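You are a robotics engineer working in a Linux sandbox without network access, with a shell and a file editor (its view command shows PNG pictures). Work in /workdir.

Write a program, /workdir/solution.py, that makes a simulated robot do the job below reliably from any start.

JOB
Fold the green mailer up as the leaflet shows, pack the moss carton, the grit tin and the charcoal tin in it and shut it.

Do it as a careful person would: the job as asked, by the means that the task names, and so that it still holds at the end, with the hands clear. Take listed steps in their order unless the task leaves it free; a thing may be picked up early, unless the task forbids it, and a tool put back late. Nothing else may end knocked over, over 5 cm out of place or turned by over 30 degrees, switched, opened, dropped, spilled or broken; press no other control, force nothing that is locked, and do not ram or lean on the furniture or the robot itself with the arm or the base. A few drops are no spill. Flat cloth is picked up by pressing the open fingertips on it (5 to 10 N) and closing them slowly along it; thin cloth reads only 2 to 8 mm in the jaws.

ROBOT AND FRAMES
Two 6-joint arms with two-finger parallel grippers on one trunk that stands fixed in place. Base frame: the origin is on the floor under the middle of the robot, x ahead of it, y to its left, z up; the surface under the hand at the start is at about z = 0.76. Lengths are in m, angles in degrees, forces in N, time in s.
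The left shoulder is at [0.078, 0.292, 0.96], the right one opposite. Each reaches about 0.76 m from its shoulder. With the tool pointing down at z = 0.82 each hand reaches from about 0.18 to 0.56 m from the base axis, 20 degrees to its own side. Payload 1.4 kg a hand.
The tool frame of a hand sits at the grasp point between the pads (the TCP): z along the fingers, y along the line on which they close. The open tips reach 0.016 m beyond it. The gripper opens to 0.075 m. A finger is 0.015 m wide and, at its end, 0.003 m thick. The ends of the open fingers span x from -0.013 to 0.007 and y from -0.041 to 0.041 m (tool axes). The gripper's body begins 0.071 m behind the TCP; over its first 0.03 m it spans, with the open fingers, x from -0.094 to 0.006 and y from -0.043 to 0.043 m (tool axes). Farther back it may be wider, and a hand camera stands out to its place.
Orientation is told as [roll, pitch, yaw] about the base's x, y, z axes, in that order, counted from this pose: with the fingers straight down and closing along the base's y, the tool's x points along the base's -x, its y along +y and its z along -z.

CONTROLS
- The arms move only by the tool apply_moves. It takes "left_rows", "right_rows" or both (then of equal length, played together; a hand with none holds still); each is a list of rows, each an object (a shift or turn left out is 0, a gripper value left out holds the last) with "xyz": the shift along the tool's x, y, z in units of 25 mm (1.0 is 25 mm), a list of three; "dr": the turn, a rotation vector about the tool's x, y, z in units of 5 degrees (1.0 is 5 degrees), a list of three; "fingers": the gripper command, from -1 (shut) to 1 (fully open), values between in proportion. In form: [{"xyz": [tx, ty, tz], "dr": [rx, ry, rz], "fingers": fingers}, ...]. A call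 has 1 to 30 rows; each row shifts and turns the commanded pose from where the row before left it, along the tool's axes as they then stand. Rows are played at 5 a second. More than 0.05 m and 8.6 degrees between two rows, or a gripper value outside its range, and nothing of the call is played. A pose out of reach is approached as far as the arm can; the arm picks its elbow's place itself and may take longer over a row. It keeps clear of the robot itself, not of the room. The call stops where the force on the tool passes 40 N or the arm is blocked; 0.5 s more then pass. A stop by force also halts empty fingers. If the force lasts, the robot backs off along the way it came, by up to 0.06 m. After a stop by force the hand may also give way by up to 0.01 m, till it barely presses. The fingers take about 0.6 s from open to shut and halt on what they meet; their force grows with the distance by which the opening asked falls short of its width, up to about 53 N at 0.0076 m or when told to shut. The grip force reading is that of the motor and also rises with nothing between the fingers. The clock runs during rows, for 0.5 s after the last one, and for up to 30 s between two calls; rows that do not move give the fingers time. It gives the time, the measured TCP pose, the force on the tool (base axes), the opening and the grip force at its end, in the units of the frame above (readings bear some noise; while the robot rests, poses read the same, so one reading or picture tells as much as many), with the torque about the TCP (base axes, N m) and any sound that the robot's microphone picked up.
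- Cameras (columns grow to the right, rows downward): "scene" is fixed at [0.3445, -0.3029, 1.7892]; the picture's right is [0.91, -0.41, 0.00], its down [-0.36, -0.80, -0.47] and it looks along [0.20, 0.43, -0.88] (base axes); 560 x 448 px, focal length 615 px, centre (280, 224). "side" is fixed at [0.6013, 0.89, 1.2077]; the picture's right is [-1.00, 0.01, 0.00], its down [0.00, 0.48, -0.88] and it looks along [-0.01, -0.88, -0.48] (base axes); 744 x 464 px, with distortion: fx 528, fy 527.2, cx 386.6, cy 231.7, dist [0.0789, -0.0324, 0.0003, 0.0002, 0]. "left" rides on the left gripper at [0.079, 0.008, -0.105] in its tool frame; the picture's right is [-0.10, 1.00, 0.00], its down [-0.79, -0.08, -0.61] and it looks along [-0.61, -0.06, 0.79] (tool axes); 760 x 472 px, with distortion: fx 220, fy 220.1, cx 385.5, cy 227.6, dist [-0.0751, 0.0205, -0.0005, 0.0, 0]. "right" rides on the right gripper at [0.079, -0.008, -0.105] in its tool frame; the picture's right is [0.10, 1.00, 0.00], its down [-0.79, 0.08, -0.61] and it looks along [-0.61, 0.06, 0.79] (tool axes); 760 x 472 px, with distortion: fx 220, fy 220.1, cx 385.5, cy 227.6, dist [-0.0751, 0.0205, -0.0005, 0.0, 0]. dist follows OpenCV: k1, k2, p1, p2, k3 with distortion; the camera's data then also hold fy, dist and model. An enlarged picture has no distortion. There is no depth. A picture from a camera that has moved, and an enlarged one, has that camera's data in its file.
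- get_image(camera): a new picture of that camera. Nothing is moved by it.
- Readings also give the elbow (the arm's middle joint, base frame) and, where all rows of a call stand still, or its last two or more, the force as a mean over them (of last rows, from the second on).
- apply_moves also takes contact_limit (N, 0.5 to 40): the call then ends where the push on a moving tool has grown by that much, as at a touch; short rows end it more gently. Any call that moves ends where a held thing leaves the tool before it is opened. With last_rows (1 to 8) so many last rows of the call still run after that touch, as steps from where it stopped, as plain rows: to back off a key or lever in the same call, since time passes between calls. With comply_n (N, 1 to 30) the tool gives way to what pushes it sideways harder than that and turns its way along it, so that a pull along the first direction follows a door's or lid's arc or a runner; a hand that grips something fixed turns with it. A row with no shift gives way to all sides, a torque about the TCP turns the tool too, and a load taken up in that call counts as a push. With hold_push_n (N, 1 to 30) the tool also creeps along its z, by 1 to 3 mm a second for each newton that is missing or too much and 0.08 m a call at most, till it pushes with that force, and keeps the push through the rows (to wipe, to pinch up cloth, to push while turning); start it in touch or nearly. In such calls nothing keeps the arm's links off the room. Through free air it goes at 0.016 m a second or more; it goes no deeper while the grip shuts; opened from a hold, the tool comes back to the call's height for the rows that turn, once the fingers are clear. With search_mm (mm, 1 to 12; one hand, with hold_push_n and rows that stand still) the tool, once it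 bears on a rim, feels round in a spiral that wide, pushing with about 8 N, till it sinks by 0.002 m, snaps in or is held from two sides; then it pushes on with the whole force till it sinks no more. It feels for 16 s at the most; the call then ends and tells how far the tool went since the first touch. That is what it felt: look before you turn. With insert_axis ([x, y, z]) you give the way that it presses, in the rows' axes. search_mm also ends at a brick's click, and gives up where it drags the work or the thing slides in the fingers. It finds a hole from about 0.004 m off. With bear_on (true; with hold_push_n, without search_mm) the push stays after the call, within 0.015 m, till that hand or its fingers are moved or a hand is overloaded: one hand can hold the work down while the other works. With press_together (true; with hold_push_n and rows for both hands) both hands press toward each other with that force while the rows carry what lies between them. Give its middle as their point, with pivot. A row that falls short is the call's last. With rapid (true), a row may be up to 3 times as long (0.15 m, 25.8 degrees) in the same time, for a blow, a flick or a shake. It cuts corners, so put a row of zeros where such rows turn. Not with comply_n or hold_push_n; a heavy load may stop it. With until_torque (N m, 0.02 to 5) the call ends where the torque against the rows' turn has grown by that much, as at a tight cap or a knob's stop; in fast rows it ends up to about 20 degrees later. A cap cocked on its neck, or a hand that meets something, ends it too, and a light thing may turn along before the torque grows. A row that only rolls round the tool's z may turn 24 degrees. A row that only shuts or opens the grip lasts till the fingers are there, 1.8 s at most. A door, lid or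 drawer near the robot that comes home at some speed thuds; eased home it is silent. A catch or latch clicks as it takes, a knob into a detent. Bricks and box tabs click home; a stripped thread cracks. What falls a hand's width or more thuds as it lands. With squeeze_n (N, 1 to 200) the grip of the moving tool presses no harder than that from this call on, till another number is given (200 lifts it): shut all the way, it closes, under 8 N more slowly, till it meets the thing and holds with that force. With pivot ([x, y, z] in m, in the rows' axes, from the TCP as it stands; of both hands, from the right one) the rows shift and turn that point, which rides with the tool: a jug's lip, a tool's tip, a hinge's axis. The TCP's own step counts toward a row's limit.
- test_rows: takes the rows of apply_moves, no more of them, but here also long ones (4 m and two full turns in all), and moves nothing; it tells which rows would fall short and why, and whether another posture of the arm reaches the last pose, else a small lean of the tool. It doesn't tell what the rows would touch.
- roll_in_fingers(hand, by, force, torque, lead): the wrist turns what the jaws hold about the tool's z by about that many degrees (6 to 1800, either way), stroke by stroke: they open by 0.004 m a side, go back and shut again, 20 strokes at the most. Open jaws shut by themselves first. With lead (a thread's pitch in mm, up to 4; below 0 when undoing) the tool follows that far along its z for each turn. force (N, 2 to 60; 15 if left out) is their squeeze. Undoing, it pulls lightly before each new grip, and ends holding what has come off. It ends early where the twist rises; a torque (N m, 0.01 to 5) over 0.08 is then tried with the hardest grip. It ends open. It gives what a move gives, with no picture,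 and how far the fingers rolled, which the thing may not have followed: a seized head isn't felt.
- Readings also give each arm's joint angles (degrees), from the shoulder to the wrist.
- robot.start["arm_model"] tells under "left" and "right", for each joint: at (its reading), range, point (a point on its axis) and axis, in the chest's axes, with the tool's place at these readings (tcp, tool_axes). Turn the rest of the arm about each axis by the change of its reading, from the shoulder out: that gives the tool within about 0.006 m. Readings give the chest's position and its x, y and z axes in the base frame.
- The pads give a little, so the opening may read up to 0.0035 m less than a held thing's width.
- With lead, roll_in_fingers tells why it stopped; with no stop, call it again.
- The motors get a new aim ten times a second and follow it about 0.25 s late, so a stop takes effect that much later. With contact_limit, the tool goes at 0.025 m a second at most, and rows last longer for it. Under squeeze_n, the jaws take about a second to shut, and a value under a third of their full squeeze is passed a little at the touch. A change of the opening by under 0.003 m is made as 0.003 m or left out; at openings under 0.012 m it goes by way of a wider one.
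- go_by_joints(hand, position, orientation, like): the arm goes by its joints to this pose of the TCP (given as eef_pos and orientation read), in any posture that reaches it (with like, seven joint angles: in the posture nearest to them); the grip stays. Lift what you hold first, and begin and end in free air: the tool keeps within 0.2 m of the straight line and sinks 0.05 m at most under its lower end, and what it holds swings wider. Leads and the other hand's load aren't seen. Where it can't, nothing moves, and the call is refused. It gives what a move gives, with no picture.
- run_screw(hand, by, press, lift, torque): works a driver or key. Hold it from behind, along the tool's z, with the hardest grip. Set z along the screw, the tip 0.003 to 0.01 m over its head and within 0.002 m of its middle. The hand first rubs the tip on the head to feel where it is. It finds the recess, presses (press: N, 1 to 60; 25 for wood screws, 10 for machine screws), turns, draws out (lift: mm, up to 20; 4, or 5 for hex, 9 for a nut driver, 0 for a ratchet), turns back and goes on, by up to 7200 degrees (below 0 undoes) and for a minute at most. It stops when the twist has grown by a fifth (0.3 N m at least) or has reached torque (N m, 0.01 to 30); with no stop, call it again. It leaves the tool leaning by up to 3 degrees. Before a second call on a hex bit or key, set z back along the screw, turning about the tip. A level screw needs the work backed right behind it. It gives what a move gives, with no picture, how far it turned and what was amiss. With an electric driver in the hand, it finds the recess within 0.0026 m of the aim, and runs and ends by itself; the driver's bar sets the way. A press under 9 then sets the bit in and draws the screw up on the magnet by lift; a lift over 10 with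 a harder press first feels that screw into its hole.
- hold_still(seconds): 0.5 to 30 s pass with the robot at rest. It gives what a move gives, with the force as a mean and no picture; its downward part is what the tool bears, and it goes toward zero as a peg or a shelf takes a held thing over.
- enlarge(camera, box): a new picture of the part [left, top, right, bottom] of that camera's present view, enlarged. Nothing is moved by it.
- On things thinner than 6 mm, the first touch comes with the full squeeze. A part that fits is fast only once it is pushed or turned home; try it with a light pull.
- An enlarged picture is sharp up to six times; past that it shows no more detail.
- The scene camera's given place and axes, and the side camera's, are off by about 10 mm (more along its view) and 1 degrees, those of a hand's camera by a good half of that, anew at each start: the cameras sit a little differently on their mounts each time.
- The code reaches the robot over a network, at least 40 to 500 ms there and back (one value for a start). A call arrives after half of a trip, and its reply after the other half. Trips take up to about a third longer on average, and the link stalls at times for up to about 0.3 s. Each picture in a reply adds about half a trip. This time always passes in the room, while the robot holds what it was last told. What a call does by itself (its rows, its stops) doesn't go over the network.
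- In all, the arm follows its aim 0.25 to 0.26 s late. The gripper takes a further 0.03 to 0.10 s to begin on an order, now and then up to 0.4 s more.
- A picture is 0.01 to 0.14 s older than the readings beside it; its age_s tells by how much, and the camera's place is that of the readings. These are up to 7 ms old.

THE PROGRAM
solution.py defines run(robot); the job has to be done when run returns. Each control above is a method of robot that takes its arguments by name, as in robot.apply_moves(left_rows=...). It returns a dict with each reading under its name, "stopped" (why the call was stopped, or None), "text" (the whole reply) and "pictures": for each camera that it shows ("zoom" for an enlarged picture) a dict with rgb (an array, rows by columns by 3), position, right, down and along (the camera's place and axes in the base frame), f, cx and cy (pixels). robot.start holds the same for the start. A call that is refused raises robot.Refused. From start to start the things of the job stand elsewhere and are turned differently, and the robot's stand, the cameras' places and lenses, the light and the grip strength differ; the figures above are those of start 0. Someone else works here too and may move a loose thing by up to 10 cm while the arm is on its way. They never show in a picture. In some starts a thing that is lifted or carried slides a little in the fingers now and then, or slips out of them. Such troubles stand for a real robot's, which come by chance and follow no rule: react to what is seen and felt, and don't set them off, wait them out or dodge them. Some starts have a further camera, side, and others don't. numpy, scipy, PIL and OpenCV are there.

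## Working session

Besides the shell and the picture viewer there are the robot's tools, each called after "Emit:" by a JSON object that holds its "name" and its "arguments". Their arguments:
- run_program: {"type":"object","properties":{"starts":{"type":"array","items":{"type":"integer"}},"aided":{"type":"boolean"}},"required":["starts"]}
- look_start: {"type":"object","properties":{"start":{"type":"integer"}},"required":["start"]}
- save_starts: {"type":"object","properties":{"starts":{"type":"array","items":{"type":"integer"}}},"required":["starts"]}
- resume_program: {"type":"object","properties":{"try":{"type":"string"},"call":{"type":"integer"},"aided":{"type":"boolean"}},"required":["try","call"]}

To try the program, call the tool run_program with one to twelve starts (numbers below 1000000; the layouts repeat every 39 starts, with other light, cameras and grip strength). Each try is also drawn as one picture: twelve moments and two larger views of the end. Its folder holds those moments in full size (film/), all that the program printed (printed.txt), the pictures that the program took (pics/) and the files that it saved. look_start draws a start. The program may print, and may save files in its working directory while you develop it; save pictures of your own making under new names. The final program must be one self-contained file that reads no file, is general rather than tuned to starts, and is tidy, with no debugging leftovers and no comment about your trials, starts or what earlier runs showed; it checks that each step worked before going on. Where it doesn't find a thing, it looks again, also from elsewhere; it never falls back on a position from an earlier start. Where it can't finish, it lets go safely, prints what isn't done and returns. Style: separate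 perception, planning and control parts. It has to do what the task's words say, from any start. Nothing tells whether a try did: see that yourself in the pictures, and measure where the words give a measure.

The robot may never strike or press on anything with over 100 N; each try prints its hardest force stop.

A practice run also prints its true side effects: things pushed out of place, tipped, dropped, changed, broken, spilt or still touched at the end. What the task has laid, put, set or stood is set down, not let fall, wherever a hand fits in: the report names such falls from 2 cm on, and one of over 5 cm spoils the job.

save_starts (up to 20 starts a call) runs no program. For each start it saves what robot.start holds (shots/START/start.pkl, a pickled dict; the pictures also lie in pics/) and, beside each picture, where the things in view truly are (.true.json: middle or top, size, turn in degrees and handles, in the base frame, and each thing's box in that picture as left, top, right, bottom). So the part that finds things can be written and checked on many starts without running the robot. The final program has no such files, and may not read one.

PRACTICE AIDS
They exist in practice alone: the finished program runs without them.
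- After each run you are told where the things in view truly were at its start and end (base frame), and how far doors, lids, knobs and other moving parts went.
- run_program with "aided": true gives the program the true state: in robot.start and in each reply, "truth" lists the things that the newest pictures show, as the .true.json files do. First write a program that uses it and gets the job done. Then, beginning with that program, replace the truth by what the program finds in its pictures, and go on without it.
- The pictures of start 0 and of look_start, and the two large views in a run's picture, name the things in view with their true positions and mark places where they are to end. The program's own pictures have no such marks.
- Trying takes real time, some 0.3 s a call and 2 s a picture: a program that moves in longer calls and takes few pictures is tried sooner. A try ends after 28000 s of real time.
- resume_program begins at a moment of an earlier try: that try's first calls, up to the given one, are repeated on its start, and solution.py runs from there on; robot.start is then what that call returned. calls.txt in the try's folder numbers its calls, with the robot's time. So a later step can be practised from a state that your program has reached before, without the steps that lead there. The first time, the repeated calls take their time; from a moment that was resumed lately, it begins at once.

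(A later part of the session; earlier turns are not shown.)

```bash
cd /workdir; ./lg 066_start39 263 290; echo; ./lg 066_start50 245 272; echo; ./lg 066_start51 259 286; echo; ./lg 066_start59 229 256
```

```text
263 461s LOOK ag0.85 [462 221] 8 e1.2/-0.0 mv1 FR=89 BA=62 lfe=95(92) lbe=86 rfe=92 rbe=90 ro=40 rt=4
== lock the right inner wall 263 461s
266 roll_over r [20 -56 70] e[0 -4 5] P[0.8 0.8 -4.2] op 41.4 | box [-0.1 -1.2] 0 FR=89 BA=62 lfe=92 lbe=86 rfe=92 rbe=99 ro=90 rt=63 ri=30
267 let_go l [-57 45 37] e[0 0 1] P[0.2 -0.3 -0.8] op 2.2
269 let_go l [-56 45 87] e[0 0 -3] P[-0.2 0.2 0.8] op 32.6
272 477s LOOK ag0.88 [463 220] 8 e1.1/0.1 mv1 FR=89 BA=62 lfe=92 lbe=86 rfe=92 rbe=97 ro=90 rt=63 ri=30
276 482s LOOK ag0.86 [462 220] 8 e1.2/0.1 mv0 FR=88 BA=62 lfe=92? lbe=87 rfe=92 rbe=98 ro=91 rt=63 ri=31
277 grip l [43 93 48] e[1 -1 2] P[0.5 0.1 -2.0] op 32.6
279 run l [24 91 38] e[2 -2 3] P[0.7 0.3 -0.9] op 2.2
280 bear_down l [24 91 38] e[4 -2 4] P[0.7 0.4 -9] op 2.2
283 492s LOOK ag0.75 [466 221] 8 e0.4/0.6 mv4 FR=85? BA=87? lfe=92 lbe=90 rfe=90 rbe=97(90) ro=91 rt=68(65) ri=25(29)
285 roll_over r [20 -72 22] e[4 1 11] P[1.4 -0.9 -3.4] op 27.0 | box [-0.5 -0.7] 0 BA=87 lfe=92 lbe=90 rfe=89 rbe=89 ro=89 rt=96 ri=60
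287 latch r [20 -90 16] e[4 6 17] P[1.7 0.3 -1.9] op 18.1 | box [0.8 1.1] 0 lfe=92 lbe=90 rfe=89 rbe=90 ro=89 rt=86 ri=80
288 latch r [20 -90 9] e[4 6 24] P[1.7 0.3 -1.9] op 18.1 | box [0.8 1.1] 0 lfe=92 lbe=90 rfe=89 rbe=90 ro=89 rt=86 ri=80
FAILED 288 NoWay('a pose is out of reach') ['roll_over', 'latch', 'follow', 'follow']
RECOVER 288

245 429s LOOK ag0.83 [413 175] 1 e1.5/-0.1 mv1 FR=89 BA=63 lfe=94 lbe=83 rfe=91 rbe=92 ro=40 rt=9(12) ri=4
== lock the right inner wall 245 429s
248 roll_over r [20 -56 70] e[-1 -3 4] P[1.4 1.1 -4.5] op 41.7 | box [-1.3 -0.7] 0 FR=89 BA=63 lfe=92 lbe=84 rfe=90 rbe=99 ro=90 rt=64 ri=29
249 let_go l [-57 45 37] e[1 1 0] P[0.2 -0.6 -1.6] op 2.4
251 let_go l [-57 45 87] e[1 1 -2] P[-0.1 -0.2 -0.1] op 32.3
254 444s LOOK ag0.89 [413 174] 1 e1.7/-0.0 mv1 FR=90 BA=63 lfe=92 lbe=83 rfe=90 rbe=98 ro=91 rt=63 ri=31
258 449s LOOK ag0.87 [412 175] 1 e1.1/0.0 mv1 FR=89 BA=63 lfe=92? lbe=84 rfe=88 rbe=99 ro=91 rt=65 ri=29
259 grip l [42 94 48] e[3 0 4] P[0.6 -0.0 -3.0] op 32.3
261 run l [24 91 38] e[6 -2 3] P[-0.6 0.2 0.9] op 2.0
262 bear_down l [24 91 38] e[7 -2 4] P[-1.3 0.3 -6] op 2.0
265 458s LOOK ag0.81 [414 175] 0 e1.0/-0.5 mv4 FR=88? BA=86? lfe=92 lbe=91 rfe=91 rbe=94 ro=91 rt=66 ri=28
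267 roll_over r [20 -72 22] e[6 2 12] P[0.4 -1.3 -2.1] op 27.2 | box [-0.9 -0.4] 0 lfe=92 lbe=91 rfe=89 rbe=89 ro=89 rt=98 ri=57
269 latch r [20 -90 16] e[7 5 17] P[-1.0 -0.6 0.2] op 14.6 | box [1.1 0.6] 1 lfe=92 lbe=90 rfe=90 rbe=90 ro=90.4 rt=75.2 ri=94.6
271 latch r [20 -90 9] e[9 5 27] P[0.0 0.0 0.0] op 39.8 | box [1.1 0.6] 1 lfe=92 lbe=91 rfe=89 rbe=89 ro=88 rt=69 ri=84
FAILED 271 Bump ['roll_over', 'latch', 'follow', 'follow', 'play']
RECOVER 271

259 484s LOOK ag0.77 [404 161] 17 e0.7/-0.1 mv3 FR=90 BA=61 lfe=92 lbe=87 rfe=93 rbe=92 ro=42 rt=6(2)
== lock the right inner wall 259 484s
262 roll_over r [20 -56 70] e[-1 -4 4] P[2.1 1.0 -5] op 41.6 | box [-0.6 0.3] 0 FR=89 BA=61 lfe=90 lbe=88 rfe=92 rbe=98 ro=90 rt=63 ri=29
263 let_go l [-57 45 37] e[0 1 1] P[0.3 -0.8 -1.0] op 2.4
265 let_go l [-57 45 87] e[-2 2 -2] P[0.0 0.0 0.1] op 32.4
268 503s LOOK ag0.83 [404 162] 17 e1.2/0.2 mv1 FR=90 BA=61 lfe=90 lbe=87 lo=-3(1) rfe=90 rbe=98 ro=91 rt=64 ri=30
272 508s LOOK ag0.78 [404 162] 18 e0.8/0.3 mv1 FR=90 BA=61 lfe=90? lbe=89 rfe=90 rbe=99 ro=91 rt=63 ri=31
273 grip l [44 92 49] e[1 0 3] P[0.8 -0.5 -2.9] op 32.4
275 run l [24 91 38] e[5 -1 4] P[-1.1 0.1 1.3] op 2.0
276 bear_down l [24 91 38] e[6 -4 4] P[0.5 -0.6 -8] op 2.0
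279 518s LOOK ag0.67 [406 164] 16 e0.9/0.3 mv6 FR=87? BA=86? LI=3? lfe=90 lbe=91 rfe=90 rbe=100(92) ro=91 rt=67 ri=26(29)
281 roll_over r [20 -72 22] e[6 1 10] P[1.3 -1.2 -3.2] op 26.9 | box [-1.1 -1.3] 0 BA=87 lfe=90 lbe=92 rfe=89 rbe=89 ro=89 rt=98 ri=58
283 latch r [20 -90 16] e[6 6 15] P[-1.1 -1.1 1.5] op 18.7 | box [0.1 -0.5] 1 lfe=90 lbe=92 rfe=89 rbe=89 ro=89 rt=89 ri=76
285 latch r [20 -90 9] e[6 5 24] P[0.0 0.0 0.0] op 39.7 | box [0.3 0.4] 1 lfe=90 lbe=92 rfe=90 rbe=90 ro=89.7 rt=77.6 ri=101.6
FAILED 285 Bump ['roll_over', 'latch', 'follow', 'follow', 'play']
RECOVER 285

229 445s LOOK ag0.78 [421 56] 17 e0.4/-0.2 mv1 FR=89 BA=61 lfe=98(90) lbe=84 rfe=93 rbe=92 ro=39 rt=3
== lock the right inner wall 229 445s
232 roll_over r [20 -56 70] e[-1 -3 4] P[3.9 2.1 -7] op 41.4 | box [-0.3 0.1] 0 FR=89 BA=61 lfe=90 lbe=84 rfe=92 rbe=98 ro=90 rt=63 ri=30
233 let_go l [-57 45 37] e[0 0 2] P[0.1 -0.3 -0.8] op 2.3
235 let_go l [-57 45 87] e[-1 2 -1] P[-0.1 0.2 0.7] op 32.3
238 463s LOOK ag0.85 [421 56] 17 e0.8/-0.1 mv1 FR=90 BA=61 lfe=92 lbe=84 rfe=92 rbe=97 ro=91 rt=64 ri=30
242 468s LOOK ag0.78 [421 56] 17 e0.7/-0.0 mv0 FR=89 BA=61 lfe=91? lbe=85 rfe=92 rbe=98 ro=91 rt=63 ri=31
243 grip l [44 94 48] e[0 -1 3] P[-0.0 0.3 0.5] op 32.3
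245 run l [24 91 38] e[2 -2 3] P[0.4 -0.0 -0.5] op 2.3
246 bear_down l [24 91 38] e[3 -2 3] P[-0.5 0.3 -8] op 2.3
249 479s LOOK ag0.76 [422 58] 16 e1.1/-0.3 mv5 FR=87? BA=86? lfe=91 lbe=92 rfe=91 rbe=93 ro=91 rt=67 ri=25(29)
251 roll_over r [20 -72 22] e[5 -1 7] P[2.2 -0.8 -3.7] op 27.7 | box [-0.2 -1.1] 0 BA=87 lfe=90 lbe=91 rfe=89 rbe=89 ro=89 rt=98 ri=61
253 latch r [20 -90 16] e[5 5 12] P[-0.1 -1.2 0.4] op 19.4 | box [0.8 -1.4] 0 BA=87 lfe=90 lbe=90 rfe=89 rbe=89 ro=89 rt=88 ri=77
255 latch r [20 -90 9] e[6 4 20] P[0.0 0.0 0.0] op 39.5 | box [2.3 0.2] 1 lfe=90 lbe=90 rfe=90 rbe=90 ro=89.8 rt=69.5 ri=109.1
FAILED 255 Bump ['roll_over', 'latch', 'follow', 'follow', 'play']
RECOVER 255
```

```bash
cd /workdir; for s in 40:244:282 43:241:279 58:250:288 60:257:295 54:302:340; do IFS=: read a b c <<< "$s"; echo "-- $a"; ./lg 066_start$a $((b+16)) $((c-6)) | grep -v "^==" | cut -c1-165; done
```

```text
-- 40
260 run l [24 91 38] e[6 -2 5] P[0.2 -0.2 -0.6] op 2.0
261 bear_down l [24 91 38] e[7 -3 6] P[-1.0 0.3 -8] op 2.0
264 489s LOOK ag0.69 [411 52] 8 e1.2/-0.3 mv7 FR=86? BA=88? lfe=88 lbe=90 rfe=91 rbe=97(92) ro=91 rt=72 ri=32
266 roll_over r [20 -72 22] e[1 -1 2] P[1.3 -1.3 -2.6] op 27.4 | box [1.2 -1.3] 0 BA=89 lfe=90 lbe=91 rfe=90 rbe=89 ro=89 rt=93 ri=69
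268 latch r [20 -90 16] e[2 0 7] P[1.5 0.5 -2.3] op 8.4 | box [2.5 0.6] 1 lfe=90 lbe=90 rfe=90 rbe=90 ro=89.9 rt=71.0 ri=109.2
270 latch r [-39 -91 70] e[2 -1 -1] P[-1.7 -0.2 1.8] op 13.2 | box [2.5 0.6] 1 BA=89 lfe=90 lbe=90 rfe=90 rbe=90 ro=89.6 rt=90.3 ri=89.1
272 latch r [20 -90 16] e[2 1 0] P[-0.9 -0.2 0.7] op 29.6 | box [2.5 0.6] 1 BA=89 lfe=90 lbe=90 rfe=90 rbe=90 ro=89.6 rt=90.3 ri=89.1
274 roll_over r [20 -90 86] e[-2 -2 -5] P[-1.5 -0.2 2.0] op 29.6 | box [2.5 0.6] 1 lfe=90 lbe=90 rfe=90 rbe=90 ro=89.6 rt=90.3 ri=89.1
276 let_go l [24 91 38] e[6 0 5] P[-1.2 -0.0 0.3] op 2.0
-- 43
257 run l [24 91 38] e[3 -2 4] P[1.0 -0.3 -2.3] op 2.0
258 bear_down l [24 91 38] e[4 -3 4] P[0.8 -0.1 -10] op 2.0
261 494s LOOK ag0.71 [435 52] 8 e0.3/-0.4 mv4 FR=88? BA=86? lfe=91 lbe=92 rfe=89 rbe=99(92) ro=91 rt=66 ri=29
263 roll_over r [20 -72 22] e[5 -1 6] P[0.6 -1.4 -2.2] op 27.0 | box [0. -0.3] 0 BA=87 lfe=91 lbe=91 rfe=89 rbe=89 ro=89 rt=98 ri=64
265 latch r [20 -90 16] e[7 1 12] P[0.6 0.3 -2.0] op 8.7 | box [1.2 0.6] 1 lfe=91 lbe=90 rfe=90 rbe=90 ro=90.0 rt=69.8 ri=110.2
267 latch r [-39 -90 70] e[3 2 -1] P[-1.3 -0.4 1.1] op 12.4 | box [1.2 0.6] 0 BA=87 lfe=91 lbe=91 rfe=90 rbe=90 ro=89.6 rt=89.6 ri=89.8
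269 latch r [20 -90 16] e[4 2 0] P[-0.9 -0.1 0.6] op 30.4 | box [1.2 0.6] 0 BA=87 lfe=91 lbe=91 rfe=90 rbe=90 ro=89.5 rt=89.6 ri=89.8
271 roll_over r [20 -90 86] e[-1 -2 -5] P[-1.3 -0.0 1.7] op 30.4 | box [1.2 0.6] 0 lfe=91 lbe=91 rfe=90 rbe=90 ro=89.6 rt=89.6 ri=89.8
273 let_go l [24 91 38] e[3 -1 3] P[0.3 -0.3 -1.7] op 2.0
-- 58
266 run l [24 91 38] e[8 -2 6] P[-0.8 -0.1 0.5] op 2.0
267 bear_down l [24 91 38] e[8 -4 7] P[-0.8 0.3 -8] op 2.0
270 540s LOOK ag0.74 [434 42] 8 e2.4/0.3 mv6 FR=87? BA=87? lfe=89 lbe=91 rfe=89(92) rbe=97(90) ro=90 rt=66 ri=31
272 roll_over r [20 -72 22] e[1 0 3] P[2.6 -0.8 -4.1] op 27.7 | box [1.2 -2.5] 0 BA=88 lfe=91 lbe=91 rfe=90 rbe=90 ro=89 rt=98 ri=62
274 latch r [20 -90 16] e[3 0 9] P[2.2 0.8 -3.5] op 8.6 | box [3.4 -1.9] 1 BA=88 lfe=91 lbe=90 rfe=90 rbe=90 ro=89.9 rt=73.5 ri=106.7
276 latch r [-39 -91 70] e[2 0 0] P[0.6 0.8 -1.3] op 12.5 | box [3.4 -1.9] 1 BA=88 lfe=91 lbe=90 rfe=90 rbe=90 ro=89.6 rt=90.6 ri=88.8
278 latch r [20 -90 16] e[2 0 0] P[1.0 0.4 -1.2] op 30.4 | box [3.4 -1.9] 1 BA=88 lfe=91 lbe=90 rfe=90 rbe=90 ro=89.6 rt=90.6 ri=88.8
280 roll_over r [20 -90 86] e[-1 -1 -5] P[-0.9 -0.1 0.8] op 30.4 | box [3.4 -1.9] 1 lfe=91 lbe=90 rfe=90 rbe=90 ro=89.6 rt=90.6 ri=88.8
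282 let_go l [24 91 38] e[8 0 5] P[-0.8 -0.4 -0.5] op 2.0
-- 60
273 run l [24 91 38] e[5 -2 2] P[-0.8 0.2 1.0] op 1.9
274 bear_down l [24 91 38] e[6 -3 3] P[-0.3 -0.2 -9] op 1.9
277 509s LOOK ag0.78 [409 106] 8 e0.9/-0.6 mv7 FR=87? BA=87? lfe=92 lbe=93 rfe=88 rbe=97(91) ro=90 rt=65 ri=30
279 roll_over r [20 -72 22] e[4 1 7] P[1.6 -1.1 -3.5] op 27.5 | box [0.7 -0.4] 1 BA=88 lfe=93 lbe=92 rfe=90 rbe=89 ro=89 rt=96 ri=63
281 latch r [20 -90 16] e[5 2 12] P[2.0 0.8 -4.2] op 8.6 | box [1.8 0.4] 2 lfe=92 lbe=91 rfe=90 rbe=90 ro=89.8 rt=75.7 ri=104.5
283 latch r [-39 -92 70] e[0 0 -1] P[-0.9 -0.4 0.9] op 12.5 | box [1.8 0.4] 2 BA=88 lfe=92 lbe=91 rfe=90 rbe=90 ro=89.6 rt=90.2 ri=89.3
285 latch r [20 -90 16] e[-1 -2 -1] P[-0.3 0.0 0.4] op 29.8 | box [1.8 0.4] 2 BA=88 lfe=92 lbe=91 rfe=90 rbe=90 ro=89.6 rt=90.1 ri=89.3
287 roll_over r [20 -90 86] e[-2 0 -4] P[-0.5 -0.1 0.6] op 29.8 | box [1.8 0.4] 2 lfe=92 lbe=91 rfe=90 rbe=90 ro=89.6 rt=90.1 ri=89.3
289 let_go l [24 91 38] e[5 0 2] P[-2.0 0.1 1.5] op 1.9
-- 54
318 run l [24 91 38] e[4 -1 4] P[0.7 0.3 -1.3] op 2.1
319 bear_down l [24 91 38] e[5 -1 5] P[0.5 -0.0 -10] op 2.1
322 575s LOOK ag0.74 [413 216] 4 e0.8/0.4 mv6 FR=88? BA=86? lfe=92 lbe=92 rfe=90 rbe=99(91) ro=90 rt=67 ri=25
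324 roll_over r [20 -72 22] e[5 1 9] P[-0.1 -1.6 -2.1] op 27.0 | box [-0.1 -0.7] 0 BA=87 lfe=93 lbe=92 rfe=89 rbe=89 ro=89 rt=98 ri=61
326 latch r [20 -90 16] e[6 2 15] P[0.7 0.7 -2.6] op 8.4 | box [0.9 0.2] 1 lfe=93 lbe=91 rfe=90 rbe=90 ro=90.0 rt=70.2 ri=109.9
328 latch r [-39 -92 70] e[2 2 -1] P[-2.2 -1.5 2.2] op 12.3 | box [0.9 0.2] 1 BA=87 lfe=93 lbe=91 rfe=90 rbe=90 ro=89.5 rt=88.9 ri=90.4
330 latch r [20 -90 16] e[2 1 0] P[-1.1 -0.4 0.7] op 30.3 | box [0.9 0.2] 1 BA=87 lfe=93 lbe=91 rfe=90 rbe=90 ro=89.6 rt=88.9 ri=90.4
332 roll_over r [20 -90 86] e[0 -3 -7] P[-1.1 -0.1 1.5] op 30.3 | box [0.9 0.2] 1 lfe=93 lbe=91 rfe=90 rbe=90 ro=89.6 rt=88.9 ri=90.4
334 let_go l [24 91 38] e[5 1 4] P[-0.2 -0.1 -0.6] op 2.1
```

```bash
cd /workdir; for d in runs/065*/ runs/064*/; do echo "-- $d"; grep -h "roll_over r \[ *20 *-72\|latch r \[ *20 *-90 *\(16\|9\)\]" $d/log.txt | head -3 | sed 's/  */ /g; s/| box[^]]*\]//; s/l[fb]e=[0-9]*//g; s/r[fb]e=[0-9]*//g' | cut -c1-150; done 2>/dev/null | head -70; echo LEFT; for d in runs/066*/; do grep -h "roll_over l \[ *20 *72\|latch l \[ *20 *90 *\(16\|9\)\]" $d/log.txt | head -2 | sed 's/  */ /g; s/| box[^]]*\]//; s/l[fb]e=[0-9]*//g; s/r[fb]e=[0-9]*//g' | cut -c1-150; done
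```

```text
-- runs/065_start0/
 366 roll_over r [ 20 -72 22] err [17.8 2.9 33.1] P [ 3.4 0.6 -7.5] op 27.0  1     ro=89 rt=73 ri=62
 368 latch r [ 20 -90 16] err [17.7 4. 33.2] P [ 2.1 1.3 -4.9] op 10.9  2     ro=90.2 rt=71.7 ri=100.8
-- runs/065_start1/
 279 roll_over r [ 20 -72 22] err [5.8 0. 6.7] P [ 1.9 -0.8 -3.8] op 26.9  1     ro=90.1 rt=67.1 ri=96.4 rw=-2
 281 latch r [ 20 -90 16] err [4.2 1.9 9.6] P [ 1.8 0.4 -3.3] op 8.6  1     ro=90.0 rt=68.4 ri=111.6 rw=-2
 316 latch r [ 20 -90 16] err [2.1 3.4 2. ] P [-0.4 -0.5 0.7] op 30.4  1 BA=91     ro=89.3 rt=64.8 ri=101.2
-- runs/065_start11/
 267 roll_over r [ 20 -72 22] err [ 9.3 1. 11.9] P [ 0.9 -0.5 -3.9] op 27.0  1     ro=89.5 rt=71.5 ri=87.6
 269 latch r [ 20 -90 16] err [ 6.2 1.3 12.9] P [ 0.8 0.9 -2.6] op 8.7  1     ro=90.0 rt=69.8 ri=110.3
 304 roll_over r [ 20 -72 22] err [ -1.6 -13.7 -4.2] P [ 1.1 -0. -1. ] op 27.3  1 BA=91     ro=89.8 rt=73.4 ri=105.7
-- runs/065_start12/
 341 roll_over r [ 20 -72 22] err [13.1 3.6 23.4] P [ 0.9 -0.4 -5. ] op 27.8  1     ro=90 rt=70 ri=77
 343 latch r [ 20 -90 16] err [ 9.5 2.4 22.5] P [ 0.5 0.9 -3.3] op 8.6  1     ro=90.0 rt=69.4 ri=110.6
-- runs/065_start15/
 286 roll_over r [ 20 -72 22] err [ 8.6 3.2 16.5] P [ 0.4 -0.9 -4. ] op 27.5  2     ro=89 rt=72 ri=82
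 288 latch r [ 20 -90 16] err [ 5.6 1.5 16.5] P [ 0.2 0.6 -2.3] op 8.6  2     ro=89.7 rt=77.1 ri=103.2
 294 latch r [ 20 -90 16] err [1.3 0.7 1.1] P [-0.1 0.1 -1.1] op 30.1  2 BA=90     ro=89.6 rt=83.7 ri=95.6
-- runs/065_start19/
 273 roll_over r [ 20 -72 22] err [ 6.4 -0.9 6.5] P [ 0.4 -1.4 -2.1] op 27.6  -0     ro=90.1 rt=66.9 ri=96.8 rw=-2
 275 latch r [ 20 -90 16] err [5. 0.8 9.3] P [ 0.5 0.2 -1.5] op 8.4  -0     ro=90.0 rt=68.6 ri=111.5 rw=-2
 311 latch r [ 20 -90 16] err [3.2 4.1 4. ] P [ 0.6 -0.2 -1.3] op 29.5  -0 BA=91     ro=89.1 rt=65.8 ri=100.1
-- runs/065_start20/
 283 roll_over r [ 20 -72 22] err [2. 0.7 5.7] P [ 2.5 -0.4 -4.5] op 26.9  0 BA=91     ro=89 rt=98 ri=63
 285 latch r [ 20 -90 16] err [ 3.2 0.8 11. ] P [ 1.7 1. -2.9] op 8.7  1     ro=90.0 rt=71.3 ri=108.8
 291 latch r [ 20 -90 16] err [0.1 1.5 0.9] P [ 0.6 0.1 -1. ] op 30.2  2 BA=90     ro=89.6 rt=82.5 ri=96.8
-- runs/065_start4/
 254 roll_over r [ 20 -72 22] err [ 7.2 0.6 10.8] P [ 2.2 -0.8 -5. ] op 27.3  0     ro=89.9 rt=69.1 ri=90.9
 256 latch r [ 20 -90 16] err [ 5.6 1.4 11.7] P [ 1.5 0.3 -3.1] op 8.6  0     ro=90.0 rt=69.6 ri=110.5
 292 latch r [ 20 -90 16] err [1.9 1.2 1.4] P [ 0.1 0. -0.6] op 29.6  -1 BA=91     ro=89.3 rt=65.9 ri=102.6
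-- runs/065_start6/
 327 roll_over r [ 20 -72 22] err [ 4.4 -1.5 6.1] P [ 0.4 -1.2 -2.7] op 27.9  0     ro=89.7 rt=70.4 ri=93.4
 329 latch r [ 20 -90 16] err [2.1 0.2 8.2] P [ 0.5 0.4 -1.3] op 8.6  0     ro=90.0 rt=70.5 ri=109.6
 337 latch r [ 20 -90 16] err [ 1.6 1.2 -0.6] P [-0.7 -0.3 0.5] op 30.0  0 BA=91     ro=89.6 rt=89.4 ri=90.0
-- runs/065_start7/
 306 roll_over r [ 20 -72 22] err [ 6.9 -0.1 10.3] P [ 0.8 -0.8 -3.6] op 27.0  1     ro=89.9 rt=69.1 ri=92.4
 308 latch r [ 20 -90 16] err [ 5.7 1. 12.7] P [ 1.6 1.2 -3.7] op 8.6  1     ro=89.9 rt=70.2 ri=109.9
 344 latch r [ 20 -90 16] err [1.2 2.4 3.8] P [ 1.4 0.6 -1.9] op 29.6  1 BA=91     ro=89.5 rt=63.7 ri=103.8
-- runs/064_start0/
-- runs/064_start1/
 275 roll_over r [ 20 -72 22] err [ -7. -13.7 -4. ] P [ 2.9 0.3 -4. ] op 27.7  0 BA=92     rt=55 ri=2
 277 latch r [ 20 -90 16] err [-6.2 0.6 -0. ] P [ 2.5 0. -2.2] op 2.0  0 BA=92     ro=6 rt=54 ri=2
 330 latch r [ 20 -90 16] err [-1.1 -1. -0.5] P [ 0.3 0.2 -0.5] op 30.0  0 BA=92     ro=2 rt=54 ri=2
-- runs/064_start11/
-- runs/064_start15/
-- runs/064_start20/
 250 roll_over r [ 20 -72 22] err [ 7.6 0.8 11.7] P [ 1.1 -0.8 -3.4] op 27.7  1     ro=88 rt=77 ri=81
 252 latch r [ 20 -90 16] err [ 6.7 1. 14. ] P [ 0.6 0.6 -1.8] op 8.7  1     ro=90 rt=70 ri=110
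 305 latch r [ 20 -90 16] err [2. 2.6 2.4] P [-0.5 -0.4 0.6] op 30.0  1 BA=91     ro=89 rt=67 ri=99
-- runs/064_start4/
 252 roll_over r [ 20 -72 22] err [ -5.2 -14.2 -6.6] P [ 0.6 -0.2 -0.9] op 26.9  1 BA=92     rt=57
 254 latch r [ 20 -90 16] err [-5.4 -1.2 -1.7] P [ 1. -0. -0.3] op 2.0  1 BA=92     ro=6 rt=57
 334 roll_over r [ 20 -72 22] err [ -4.3 -15. -5.4] P [ 1.4 0.2 -2.1] op 26.9  0 BA=92     rt=60
-- runs/064_start7/
 266 roll_over r [ 20 -72 22] err [ -6.9 -16. -6. ] P [ 0.7 -0.2 -0.7] op 26.8  -1 BA=92     rt=57 ri=3
 268 latch r [ 20 -90 16] err [-10.4 -1.9 -2.2] P [ 0.4 -0.6 1.4] op 2.1  -1 BA=92     ro=5 rt=56 ri=2
 420 roll_over r [ 20 -72 22] err [ 2.8 -15. 7.1] P [ 5.1 2. -6.6] op 27.8  2     rt=146 ri=9
-- runs/064_start9/
 266 roll_over r [ 20 -72 22] err [7.9 0.6 9.8] P [ 1.2 -0.6 -3.9] op 27.4  0     ro=88 rt=77 ri=83
 268 latch r [ 20 -90 16] err [ 6.4 1.6 12.4] P [ 1. 0.8 -2.6] op 8.5  0     ro=90 rt=70 ri=110
 321 latch r [ 20 -90 16] err [1.5 2.9 1.8] P [-0.7 -0.6 0.6] op 30.2  0 BA=91     ro=90 rt=67 ri=100
LEFT
 312 roll_over l [20 72 22] err [ 5.8 -0.8 9.1] P [ 0.7 1.3 -2.7] op 27.8  0   lo=89 lt=98 li=59
 314 latch l [20 90 16] err [ 4.6 -5.6 13.3] P [-1.4 1.1 1.7] op 19.8  -1   lo=89 lt=92 li=72
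 310 roll_over l [20 72 22] err [ 6.6 -1. 9.4] P [ 1.2 1. -3.8] op 27.4  0   lo=89 lt=98 li=61
 312 latch l [20 90 16] err [ 5.2 -6.8 14. ] P [-0.5 0.9 0.6] op 20.2  0   lo=89 lt=92 li=71
 426 roll_over l [20 72 22] err [ 4.6 -0.5 4.7] P [ 0.2 2. -1.4] op 27.7  1 BA=88   lo=89 lt=98 li=63
 428 latch l [20 90 16] err [ 5.4 -7.3 9.7] P [ 6.2 1.5 -7.9] op 18.6  -0 BA=88   lo=89 lt=85 li=82
 362 roll_over l [20 72 22] err [4.2 0.5 6.5] P [ 2.7 1.3 -4.9] op 27.9  -1 BA=88   lo=89 lt=98 li=63
 364 latch l [20 90 16] err [ 4.2 -6.7 11. ] P [ 8.6 0.8 -12.3] op 20.4  -1 BA=88   lo=89 lt=91 li=72
 370 roll_over l [20 72 22] err [ 5. -0.1 6.4] P [ 2.2 1. -4.3] op 27.3  -0 BA=88   lo=89 lt=98 li=61
 372 latch l [20 90 16] err [ 5.8 -0.5 10.3] P [ 4.8 -0.8 -7.6] op 8.4  -1   lo=90.0 lt=76.4 li=103.9
 318 roll_over l [20 72 22] err [ 9.1 -0.4 10.7] P [ 0.2 1.1 -2.9] op 27.7  -1   lo=89 lt=98 li=62
 320 latch l [20 90 16] err [ 7.8 -7.1 15.2] P [-1.1 0.7 0.9] op 19.8  -1   lo=89 lt=93 li=70
 336 roll_over l [20 72 22] err [ 8.2 -0.2 10.1] P [ 0.3 1.3 -2.6] op 27.0  0   lo=89 lt=98 li=61
 338 latch l [20 90 16] err [ 6.9 -6. 14. ] P [-2.3 1.3 2.4] op 19.8  0   lo=89 lt=93 li=70
 325 roll_over l [20 72 22] err [ 4.8 -0.8 5.1] P [ 2. 0.6 -4.2] op 27.8  1 BA=89   lo=89 lt=98 li=62
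 327 latch l [20 90 16] err [4.2 0.2 8.8] P [ 3.3 -1.3 -5.6] op 8.6  -0   lo=90.0 lt=75.1 li=105.1
```

```bash
cd /workdir; ./lg 066_start51 286 358 | cut -c1-170; echo; ./lg 066_start50 271 313 | cut -c1-170
```

```text
289 528s LOOK ag0.66 [406 166] 16 e1.4/-0.2 mv3 FR=87? BA=86? lfe=90 lbe=91 rfe=90 rbe=100(90) ro=90 rt=80 ri=28(101)
290 ease r [9 -88 70] e[-6 -6 -20] P[-10 -2.8 11] op 55.7
anchor 292 r [3.3 -7.4 19.3] [0.1 0.4 0.2]
293 ease l [24 82 42] e[-1 2 0] P[1.0 -0.5 -1.0] op 2.0
297 558s LOOK ag0.75 [421 157] 24 e2.5/-0.3 mv32 FR=87 BA=86 lfe=91 lbe=84 rfe=84? rbe=100? ro=87? rt=91? ri=28(100)
298 ease l [11 96 79] e[1 0 -1] P[-2.2 1.1 3.0] op 18.0
302 578s LOOK ag0.88 [422 154] 24 e0.3/-0.3 mv3 FR=87 BA=86 lfe=91 lbe=86(83) rfe=86? rbe=100? ro=89? rt=92? ri=29?
== lock the right inner wall 302 578s
306 584s LOOK ag0.83 [421 156] 24 e1.7/-0.2 mv2 FR=87 BA=87 lfe=91 lbe=84 rfe=86? rbe=100? ro=88? rt=91(79) ri=29?
307 grip l [25 92 39] e[1 0 2] P[-0.9 0.4 1.2] op 32.0
309 run l [24 91 38] e[0 1 2] P[-0.6 0.3 1.0] op 2.0
310 bear_down l [24 91 38] e[1 -1 1] P[0.1 -0.4 -7] op 2.0
313 594s LOOK ag0.77 [424 156] 25 e0.9/0.2 mv5 FR=87 BA=87 lfe=91 lbe=89 rfe=86? rbe=100? ro=89? rt=89(79) ri=28(100)
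316 roll_over r [20 -54 57] e[-13 -14 -18] P[0.3 -0.0 -0.9] op 45.0 | box [-0.8 -0.4] 0 lfe=90 lbe=89 rfe=90 rbe=90 ro=89.6 rt=79.3 ri=100.0
319 604s LOOK ag0.61 [424 156] 25 e0.7/0.1 mv0 FR=87? BA=87? lfe=90 lbe=89 rfe=93(90) rbe=90 ro=90 rt=67(79) ri=35(100)
321 roll_over r [20 -72 22] e[-4 -14 -5] P[1.6 -0.1 -1.8] op 26.9 | box [0.3 -0.7] 1 BA=88 lfe=90 lbe=88 rfe=90 rbe=90 ro=89.6 rt=80.3 ri=99.0
323 latch r [20 -90 16] e[-3 -2 1] P[1.0 0.2 -0.4] op 8.6 | box [1.4 -3.3] 1 BA=88 lfe=90 lbe=87 rfe=90 rbe=90 ro=90.0 rt=81.4 ri=99.0
325 latch r [-39 -90 70] e[-2 0 -2] P[0.7 0.3 -0.6] op 12.5 | box [1.4 -3.3] 2 BA=88 lfe=90 lbe=87 rfe=90 rbe=90 ro=89.6 rt=91.7 ri=87.6
326 tilt l [26 91 40] e[0 1 2] P[1.7 -1.0 -3.1] op 2.0
327 bear_down l [26 91 40] e[0 -1 1] P[1.5 -1.1 -10] op 2.0
329 latch r [-39 -90 70] e[-1 -1 -2] P[0.4 0.5 -0.5] op 8.7 | box [1.8 -2.4] 1 BA=86 lfe=90 lbe=88 rfe=90 rbe=90 ro=90.0 rt=91.9 ri=88.6
331 latch r [-39 -90 70] e[-1 0 -1] P[0.4 0.4 -0.9] op 12.4 | box [1.8 -2.4] 1 BA=86 lfe=90 lbe=88 rfe=90 rbe=90 ro=89.6 rt=91.9 ri=87.5
332 tilt l [26 91 40] e[0 2 1] P[0.5 -0.5 -0.8] op 2.0
333 bear_down l [26 91 40] e[1 -1 1] P[1.1 -0.9 -9] op 2.0
335 latch r [-39 -90 70] e[0 -2 -1] P[-0.0 0.5 -0.1] op 8.6 | box [1.8 -2.4] 1 BA=86 lfe=90 lbe=88 rfe=90 rbe=90 ro=90.0 rt=92.2 ri=88.3
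337 latch r [-39 -90 70] e[2 0 1] P[-0.4 0.1 -14] op 33.5 | box [1.8 -2.4] 1 BA=86 lfe=90 lbe=88 rfe=90 rbe=90 ro=89.6 rt=91.1 ri=88.3
339 latch r [20 -90 9] e[0 -1 3] P[-0.9 0.3 1.2] op 8.5 | box [1.6 -0.2] 1 BA=87 lfe=90 lbe=88 rfe=90 rbe=90 ro=90.2 rt=91.5 ri=89.0
341 latch r [-39 -90 70] e[1 1 -2] P[-0.9 -0.0 0.5] op 13.8 | box [-0.1 -1.6] 0 BA=86 lfe=90 lbe=89 rfe=90 rbe=90 ro=89.6 rt=91.5 ri=87.9
342 tilt l [24 91 38] e[-1 1 1] P[0.0 -0.1 0.6] op 2.0
343 bear_down l [24 91 38] e[0 -1 1] P[0.3 -0.5 -7] op 2.0
345 latch r [-39 -90 70] e[0 0 -2] P[-1.1 -0.1 1.1] op 8.5 | box [0.3 -0.7] 0 BA=90 lfe=90 lbe=88 rfe=90 rbe=90 ro=89.8 rt=91.6 ri=88.9
347 latch r [-39 -90 70] e[1 0 -2] P[-0.9 0.1 0.6] op 13.3 | box [-0.6 -0.3] 0 BA=90 lfe=90 lbe=88 rfe=90 rbe=90 ro=89.6 rt=91.4 ri=87.9
348 tilt l [24 91 38] e[-1 2 1] P[0.7 -0.4 -0.7] op 2.0
349 bear_down l [24 91 38] e[0 0 0] P[0.4 -0.7 -8] op 2.0
351 latch r [-39 -90 70] e[0 0 -2] P[-0.1 0.2 -0.2] op 8.5 | box [-0.6 -0.3] 0 BA=90 lfe=90 lbe=88 rfe=90 rbe=90 ro=90.1 rt=91.8 ri=88.7
353 latch r [20 -90 16] e[0 0 -1] P[0.3 0.1 -0.4] op 29.6 | box [-0.6 -0.3] 0 BA=90 lfe=90 lbe=88 rfe=90 rbe=90 ro=89.6 rt=90.6 ri=88.8
355 roll_over r [20 -90 86] e[-2 -1 -6] P[-1.4 -0.1 1.8] op 29.6 | box [-0.6 -0.3] 0 lfe=90 lbe=88 rfe=90 rbe=90 ro=89.6 rt=90.6 ri=88.8
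FAILED 355 Trouble('the tabs have not clicked into their slots') ['roll_over']
RECOVER 355

271 latch r [20 -90 9] e[9 5 27] P[0.0 0.0 0.0] op 39.8 | box [1.1 0.6] 1 lfe=92 lbe=91 rfe=89 rbe=89 ro=88 rt=69 ri=84
FAILED 271 Bump ['roll_over', 'latch', 'follow', 'follow', 'play']
RECOVER 271
275 466s LOOK ag0.82 [415 177] 0 e0.6/-0.6 mv3 FR=88? BA=86? lfe=91 lbe=90 rfe=87 rbe=93(89) ro=90(86) rt=78(66) ri=28(76)
276 ease r [12 -85 73] e[-5 -1 -18] P[-6 -4.3 6] op 55.8
anchor 278 r [7. -5.9 22] [-0. 0.2 -0.1]
279 ease l [28 89 42] e[1 1 1] P[-0.0 -0.1 0.8] op 2.0
283 490s LOOK ag0.91 [418 176] 0 e1.0/-0.1 mv4 FR=88 BA=77 lfe=91 lbe=84 rfe=86 rbe=91(88) ro=52? rt=77? ri=28?
287 496s LOOK ag0.93 [418 176] 0 e0.6/-0.1 mv0 FR=88 BA=77 lfe=92 lbe=85 rfe=89? rbe=93? ro=53? rt=73? ri=32?
== lock the right inner wall 287 496s
291 501s LOOK ag0.90 [418 176] 0 e0.9/-0.1 mv0 FR=88 BA=77 lfe=92 lbe=85 rfe=89? rbe=91(88) ro=52? rt=74? ri=32?
292 grip l [31 93 43] e[2 2 2] P[0.5 -0.2 -1.4] op 32.0
294 run l [24 91 38] e[4 0 2] P[-0.3 -0.1 0.7] op 2.0
295 bear_down l [24 91 38] e[6 0 3] P[-1.3 -0.0 -6] op 2.0
298 510s LOOK ag0.89 [421 179] 0 e1.3/-0.8 mv5 FR=88 BA=87 lfe=91 lbe=90 li=3 rfe=89? rbe=94(88) ro=52? rt=73? ri=33?
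301 roll_over r [20 -54 57] e[7 -16 12] P[3.0 3.8 -8] op 45.1 | box [-1. -0.8] 1 lfe=92 lbe=90 rfe=99 rbe=88 ro=69 rt=51 ri=65
304 519s LOOK ag0.73 [421 179] 1 e1.3/-0.5 mv1 FR=88? BA=87? lfe=91 lbe=90 li=3? rfe=92(99) rbe=90 ro=91(69) rt=64(51) ri=31(65)
306 roll_over r [20 -72 22] e[22 -6 46] P[6 4.7 -13] op 27.4 | box [6.1 -3] 4 lfe=92 lbe=86 rfe=124 rbe=88 ro=80 rt=49 ri=66
308 latch r [20 -90 16] e[16 16 24] P[-1.5 -1.2 -1.8] op 0.0 | box [5.1 -3] 4 BA=88 lfe=92 lbe=86 rfe=89 rbe=89 ro=88 rt=75 ri=84
310 latch r [20 -90 16] e[12 26 25] P[-0.6 -2.1 -2.8] op 29.6 | box [5.1 -8] 3 BA=88 lfe=92 lbe=85 rfe=89 rbe=89 ro=88 rt=74 ri=82
312 roll_over r [20 -90 86] e[-4 4 -6] P[-0.2 -1.1 1.1] op 29.8 | box [4.1 -9.9] 3 lfe=92 lbe=86 rfe=88 rbe=89 ro=54 rt=53 ri=58
FAILED 312 Trouble('the tabs have not clicked into their slots') ['roll_over']
RECOVER 312
```

```bash
cd /workdir; for s in 39 40 43 44 45 50 51 54 58 59 60; do echo "$s: $(grep -h 'KEY.*heard' runs/066_start$s/log.txt | sed 's/ *KEY //; s/heard//' | tr '\n' ';' | cut -c1-260)"; done; ./lg 066_start59 255 300 | cut -c1-170
```

```text
39: 
40: 269  click, click;317  click, click;357  thud;
43: 266  click, click;315  click, click;
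44: 382  click, click;431  click, click;
45: 319  click, click;367  click, click;
50: 
51: 320  click, click;
54: 327  click, click;373  click, click;
58: 275  click, click;323  click, click;
59: 293  click, click;341  click, click;
60: 282  click, click;328  click, click;
255 latch r [20 -90 9] e[6 4 20] P[0.0 0.0 0.0] op 39.5 | box [2.3 0.2] 1 lfe=90 lbe=90 rfe=90 rbe=90 ro=89.8 rt=69.5 ri=109.1
FAILED 255 Bump ['roll_over', 'latch', 'follow', 'follow', 'play']
RECOVER 255
259 489s LOOK ag0.68 [424 59] 16 e0.9/-0.4 mv4 FR=87? BA=87? lfe=91 lbe=92 rfe=90 rbe=92 ro=91 rt=83(70) ri=29(109)
260 ease r [7 -88 66] e[-4 -5 -16] P[-11 -2.8 12] op 55.5
anchor 262 r [6.7 -4.5 15.3] [-0.7 0.3 0.6]
263 ease l [23 88 41] e[-1 0 0] P[0.9 -0.2 -1.5] op 1.9
267 519s LOOK ag0.78 [425 60] 17 e0.9/0.0 mv1 FR=87 BA=87 lfe=97(90) lbe=85 rfe=79? rbe=92? ro=89? rt=83(70) ri=29(108)
271 526s LOOK ag0.86 [425 59] 17 e0.5/0.1 mv0 FR=87 BA=87? lfe=91 lbe=85 rfe=79? rbe=92? ro=89? rt=76(70) ri=30?
== lock the right inner wall 271 526s
275 533s LOOK ag0.83 [425 59] 17 e0.8/0.1 mv0 FR=87 BA=87 lfe=92 lbe=85 rfe=82? rbe=91? ro=89? rt=76(70) ri=34?
276 grip l [25 93 38] e[0 0 3] P[0.2 -0.0 -0.3] op 31.9
278 run l [24 91 38] e[0 1 3] P[0.5 -0.2 -0.5] op 1.9
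279 bear_down l [24 91 38] e[1 0 4] P[0.4 -0.0 -9] op 1.9
282 542s LOOK ag0.79 [428 60] 19 e1.0/0.2 mv7 FR=87 BA=87 lfe=90 lbe=88 rfe=82? rbe=91? ro=89? rt=81(70) ri=32(108)
285 roll_over r [20 -54 57] e[0 -6 2] P[2.3 0.5 -6] op 45.6 | box [0.2 -1] 0 lfe=90 lbe=88 rfe=88 rbe=90 ro=81 rt=51 ri=73
288 551s LOOK ag0.70 [428 61] 19 e1.0/0.3 mv0 FR=87? BA=87? lfe=90 lbe=87 rfe=90 rbe=90 ro=90(81) rt=63(51) ri=38(73)
290 roll_over r [20 -72 22] e[1 -5 1] P[0.5 -1.1 -1.3] op 27.0 | box [-0.1 -1] 1 BA=88 lfe=90 lbe=88 rfe=89 rbe=89 ro=89.1 rt=72.5 ri=96.1
292 latch r [20 -90 16] e[-1 0 5] P[2.0 0.3 -2.5] op 8.7 | box [-0.1 -1] 0 BA=88 lfe=90 lbe=88 rfe=90 rbe=90 ro=89.8 rt=74.4 ri=105.8
294 latch r [-39 -90 70] e[0 -1 -1] P[-0.7 0.0 0.6] op 12.5 | box [0.2 0] 0 BA=88 lfe=90 lbe=88 rfe=90 rbe=90 ro=89.6 rt=90.1 ri=89.3
296 latch r [20 -90 16] e[0 0 0] P[0.4 0.1 -0.8] op 30.4 | box [0.2 0] 0 BA=88 lfe=90 lbe=88 rfe=90 rbe=90 ro=89.6 rt=90.1 ri=89.3
298 roll_over r [20 -90 86] e[-1 0 -5] P[-1.2 -0.1 1.4] op 30.4 | box [0.2 0] 0 lfe=90 lbe=88 rfe=90 rbe=90 ro=89.6 rt=90.1 ri=89.3
300 let_go l [24 91 38] e[2 2 2] P[-0.3 -0.3 -0.1] op 2.3
```

```bash
cd /workdir; for s in 44:621 45:535 54:551; do IFS=: read a b <<< "$s"; echo "-- $a"; ./lg 066_start$a $b 700 | cut -c1-175 | sed 's/l[fb]e=[0-9?()]* //g; s/r[fb]e=[0-9?()]* //g'; done
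```

```text
-- 44
621 1116s LOOK ag0.55 [432 117] 11 e0.5/0.2 mv2 FR=90 BA=90? TU=52? lw=95 rw=97?
== shut the lid 621 1116s
623 let_go r [-57 -42 37] e[2 0 5] P[0.6 1.3 -1.5] op 2.7
625 let_go r [-57 -42 87] e[-1 -1 -2] P[-0.4 -0.5 0.3] op 31.5
631 1137s LOOK ag0.44 [432 117] 11 e0.5/0.1 mv0 FR=90 BA=91 LI=-3 TU=53 lw=97(93) rw=97?
637 1148s LOOK ag0.49 [432 117] 11 e0.7/0.1 mv0 FR=90? BA=91 TU=52 lw=95 rw=99(94)
639 run l [7 35 173] e[0 2 0] P[0.6 -1.1 -5] op 46.4 | box [-0.4 -0.3] 0 FR=90 BA=90 LI=8 TU=93 lw=93 rw=94
641 run l [2 35 159] e[0 2 0] P[0.8 -0.8 -5.0] op 46.4 | box [-0.4 -0.3] 0 FR=90 BA=91 LI=12 TU=112 lw=93 rw=94
643 run l [-20 35 136] e[9 0 2] P[-0.3 -1.0 -6] op 44.8 | box [-0.4 -0.3] 0 FR=90 BA=91 LI=15 TU=124 lw=93 rw=94
645 run l [-32 35 115] e[16 0 6] P[0.5 -2.0 -8] op 45.2 | box [9. -0.1] 0 FR=90 BA=91 LI=30 TU=126 lw=93 rw=94
647 run l [-38 35 98] e[19 -1 9] P[0.0 -1.1 -6] op 45.2 | box [15.4 -0.4] 0 FR=90 BA=91 LI=43 TU=126 lw=93 rw=94
649 run l [-41 35 83] e[18 -2 9] P[1.0 -1.0 -6] op 48.6 | box [18.4 -1.2] 0 FR=90 BA=91 LI=55 TU=122 lw=93 rw=94
651 run l [-44 35 68] e[21 -3 11] P[0.3 -0.2 -3.5] op 52.8 | box [24.1 -3.2] 0 FR=90 BA=91 LI=63 TU=117 lw=93 rw=94
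653 run l [-44 35 68] e[23 -5 13] P[0.7 -0.6 -4.4] op 53.2 | box [26. -5.5] 0 FR=90 BA=91 LI=63 TU=117 lw=93 rw=94
655 run l [-13 35 67] e[7 -2 16] P[4.5 -4.3 -24] op 62.3 | box [-4.8 -2.6] 2 FR=89 BA=91.1 LI=75.8 TU=101 lw=93 rw=94
658 run l [-13 35 107] e[0 2 -5] P[-0.3 0.3 0.7] op 62.7 | box [-4.7 -1.6] 2 FR=89 BA=90.4 LI=75.9 TU=100 lw=93 rw=94
664 1187s LOOK ag0.49 [429 115] 13 e1.3/0.2 mv8 FR=90 BA=91? LI=94(76) TU=91(100) lw=97(93) rw=97?
DONE 664 1187s
-- 45
535 869s LOOK ag0.75 [402 104] -12 e3.1/0.1 mv3 FR=87 BA=93? TU=52? lw=98 rw=93?
== shut the lid 535 869s
537 let_go r [-58 -20 37] e[-1 0 3] P[0.5 1.4 -2.6] op 2.5
539 let_go r [-59 -20 87] e[0 1 -3] P[0.1 -0.2 0.1] op 32.5
543 885s LOOK ag0.78 [403 104] -12 e3.4/0.2 mv1 FR=88 BA=94? LI=-3(0) TU=52 lw=97 rw=95?
547 890s LOOK ag0.79 [402 104] -12 e2.8/0.4 mv1 FR=88? BA=94 LI=-4(0) TU=52 lw=97 rw=95
549 run r [0 -35 170] e[2 0 2] P[-0.1 0.7 -4.6] op 46.5 | box [-3.2 -1.1] 0 FR=89 BA=91 LI=8 TU=94 lw=97 rw=93
551 run r [-4 -35 157] e[3 0 3] P[0.1 0.6 -5] op 46.6 | box [-0.7 -1.4] 0 FR=89 BA=91 LI=13 TU=109 lw=97 rw=93
553 run r [-26 -35 133] e[10 1 10] P[-0.9 1.7 -8] op 44.4 | box [-0.7 -1.4] 0 FR=89 BA=91 LI=20 TU=115 lw=97 rw=93
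555 run r [-37 -35 111] e[5 2 5] P[0.3 0.6 -7] op 45.6 | box [7.3 -0.3] 0 FR=89 BA=91 LI=50 TU=112 lw=97 rw=93
557 run r [-42 -35 94] e[2 3 2] P[1.4 -0.4 -5] op 45.6 | box [3.8 1.2] 0 FR=90 BA=91 LI=61 TU=110 lw=97 rw=93
559 run r [-45 -35 79] e[8 0 3] P[1.4 0.2 -5.0] op 50.1 | box [11.5 -2] 0 FR=89 BA=91 LI=66 TU=105 lw=97 rw=93
561 run r [-47 -35 63] e[15 -4 9] P[1.2 0.9 -5.0] op 54.9 | box [19.6 -6.2] 0 FR=89 BA=91 LI=68 TU=105 lw=97 rw=93
563 run r [-47 -35 63] e[21 -6 14] P[0.9 1.9 -6] op 54.7 | box [26.6 -10] 0 FR=89 BA=91 LI=68 TU=107 lw=97 rw=93
565 run r [-16 -35 64] e[10 0 22] P[1.4 3.1 -24] op 61.5 | box [-5.9 -2.7] -5 FR=89 BA=91.2 LI=76.2 TU=100 lw=98 rw=93
FAILED 565 Bump ['shut', 'run']
RECOVER 565
567 ease r [-37 -35 86] e[-1 -1 0] P[0.1 -0.1 0.4] op 61.7
571 918s LOOK ag0.64 [399 102] -17 e2.9/0.2 mv14 FR=88 BA=93 LI=42(76) TU=19(100) lw=84(98) rw=95
575 929s LOOK ag0.60 [401 99] -15 e2.7/0.2 mv7 FR=88 BA=93? LI=47(75) TU=4(101) lw=85(97) rw=94?
OVER 575 929s
-- 54
551 934s LOOK ag0.78 [404 112] 0 e0.5/-0.1 mv1 FR=89 BA=91? TU=54? lw=93 rw=94?
== shut the lid 551 934s
553 let_go r [-58 -20 37] e[-1 1 2] P[-0.0 -0.7 0.2] op 2.4
555 let_go r [-59 -20 87] e[-2 0 -4] P[-0.5 -1.8 1.6] op 32.4
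559 950s LOOK ag0.64 [407 112] 0 e2.4/-0.0 mv2 FR=88 BA=93? LI=-5(-1) TU=54 lw=94 rw=96?
563 956s LOOK ag0.72 [405 112] 0 e1.4/0.1 mv1 FR=89? BA=93 LI=-4(-1) TU=54 lw=93 rw=96
565 run r [3 -35 172] e[4 0 4] P[-0.5 -0.3 -2.1] op 46.2 | box [-2.3 0.4] 0 FR=89 BA=91 LI=12 TU=84 lw=93 rw=94
567 run r [-1 -35 159] e[-1 2 3] P[0.3 -1.3 -1.3] op 46.5 | box [1.3 0.4] 0 FR=89 BA=91 LI=8 TU=108 lw=93 rw=94
569 run r [-25 -35 133] e[11 3 3] P[-1.2 -0.5 -3.5] op 45.9 | box [-4.7 1.9] 0 FR=89 BA=91 LI=15 TU=128 lw=93 rw=93
571 run r [-36 -35 111] e[19 5 4] P[-2.6 -2.4 -1.3] op 46.2 | box [7.2 3.4] 0 FR=89 BA=91 LI=32 TU=129 lw=93 rw=93
573 run r [-41 -35 95] e[21 5 7] P[-2.1 -1.9 -1.8] op 46.5 | box [13. 4.] -1 FR=89 BA=91 LI=43 TU=128 lw=93 rw=93
575 run r [-44 -35 80] e[20 5 14] P[-0.5 -0.5 -4.2] op 49.8 | box [14.4 4] -1 FR=89 BA=91 LI=51 TU=124 lw=93 rw=93
577 run r [-46 -35 64] e[21 5 17] P[0.2 0.1 -4.3] op 53.1 | box [14.3 4] -1 FR=89 BA=91 LI=64 TU=125 lw=93 rw=93
579 run r [-15 -35 64] e[9 3 20] P[0.2 1.6 -16] op 62.7 | box [-4.3 -0.6] -1 FR=89 BA=90.9 LI=77.2 TU=100 lw=93 rw=94
582 run r [-15 -35 104] e[-1 -1 -5] P[-0.8 -1.4 2.8] op 62.7 | box [-6.3 -0.7] -2 FR=89 BA=90.5 LI=76.7 TU=100 lw=93 rw=95
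586 990s LOOK ag0.77 [405 110] -2 e4.5/0.6 mv5 FR=87 BA=94? LI=89(77) TU=108(100) lw=94 rw=96?
DONE 586 990s
```

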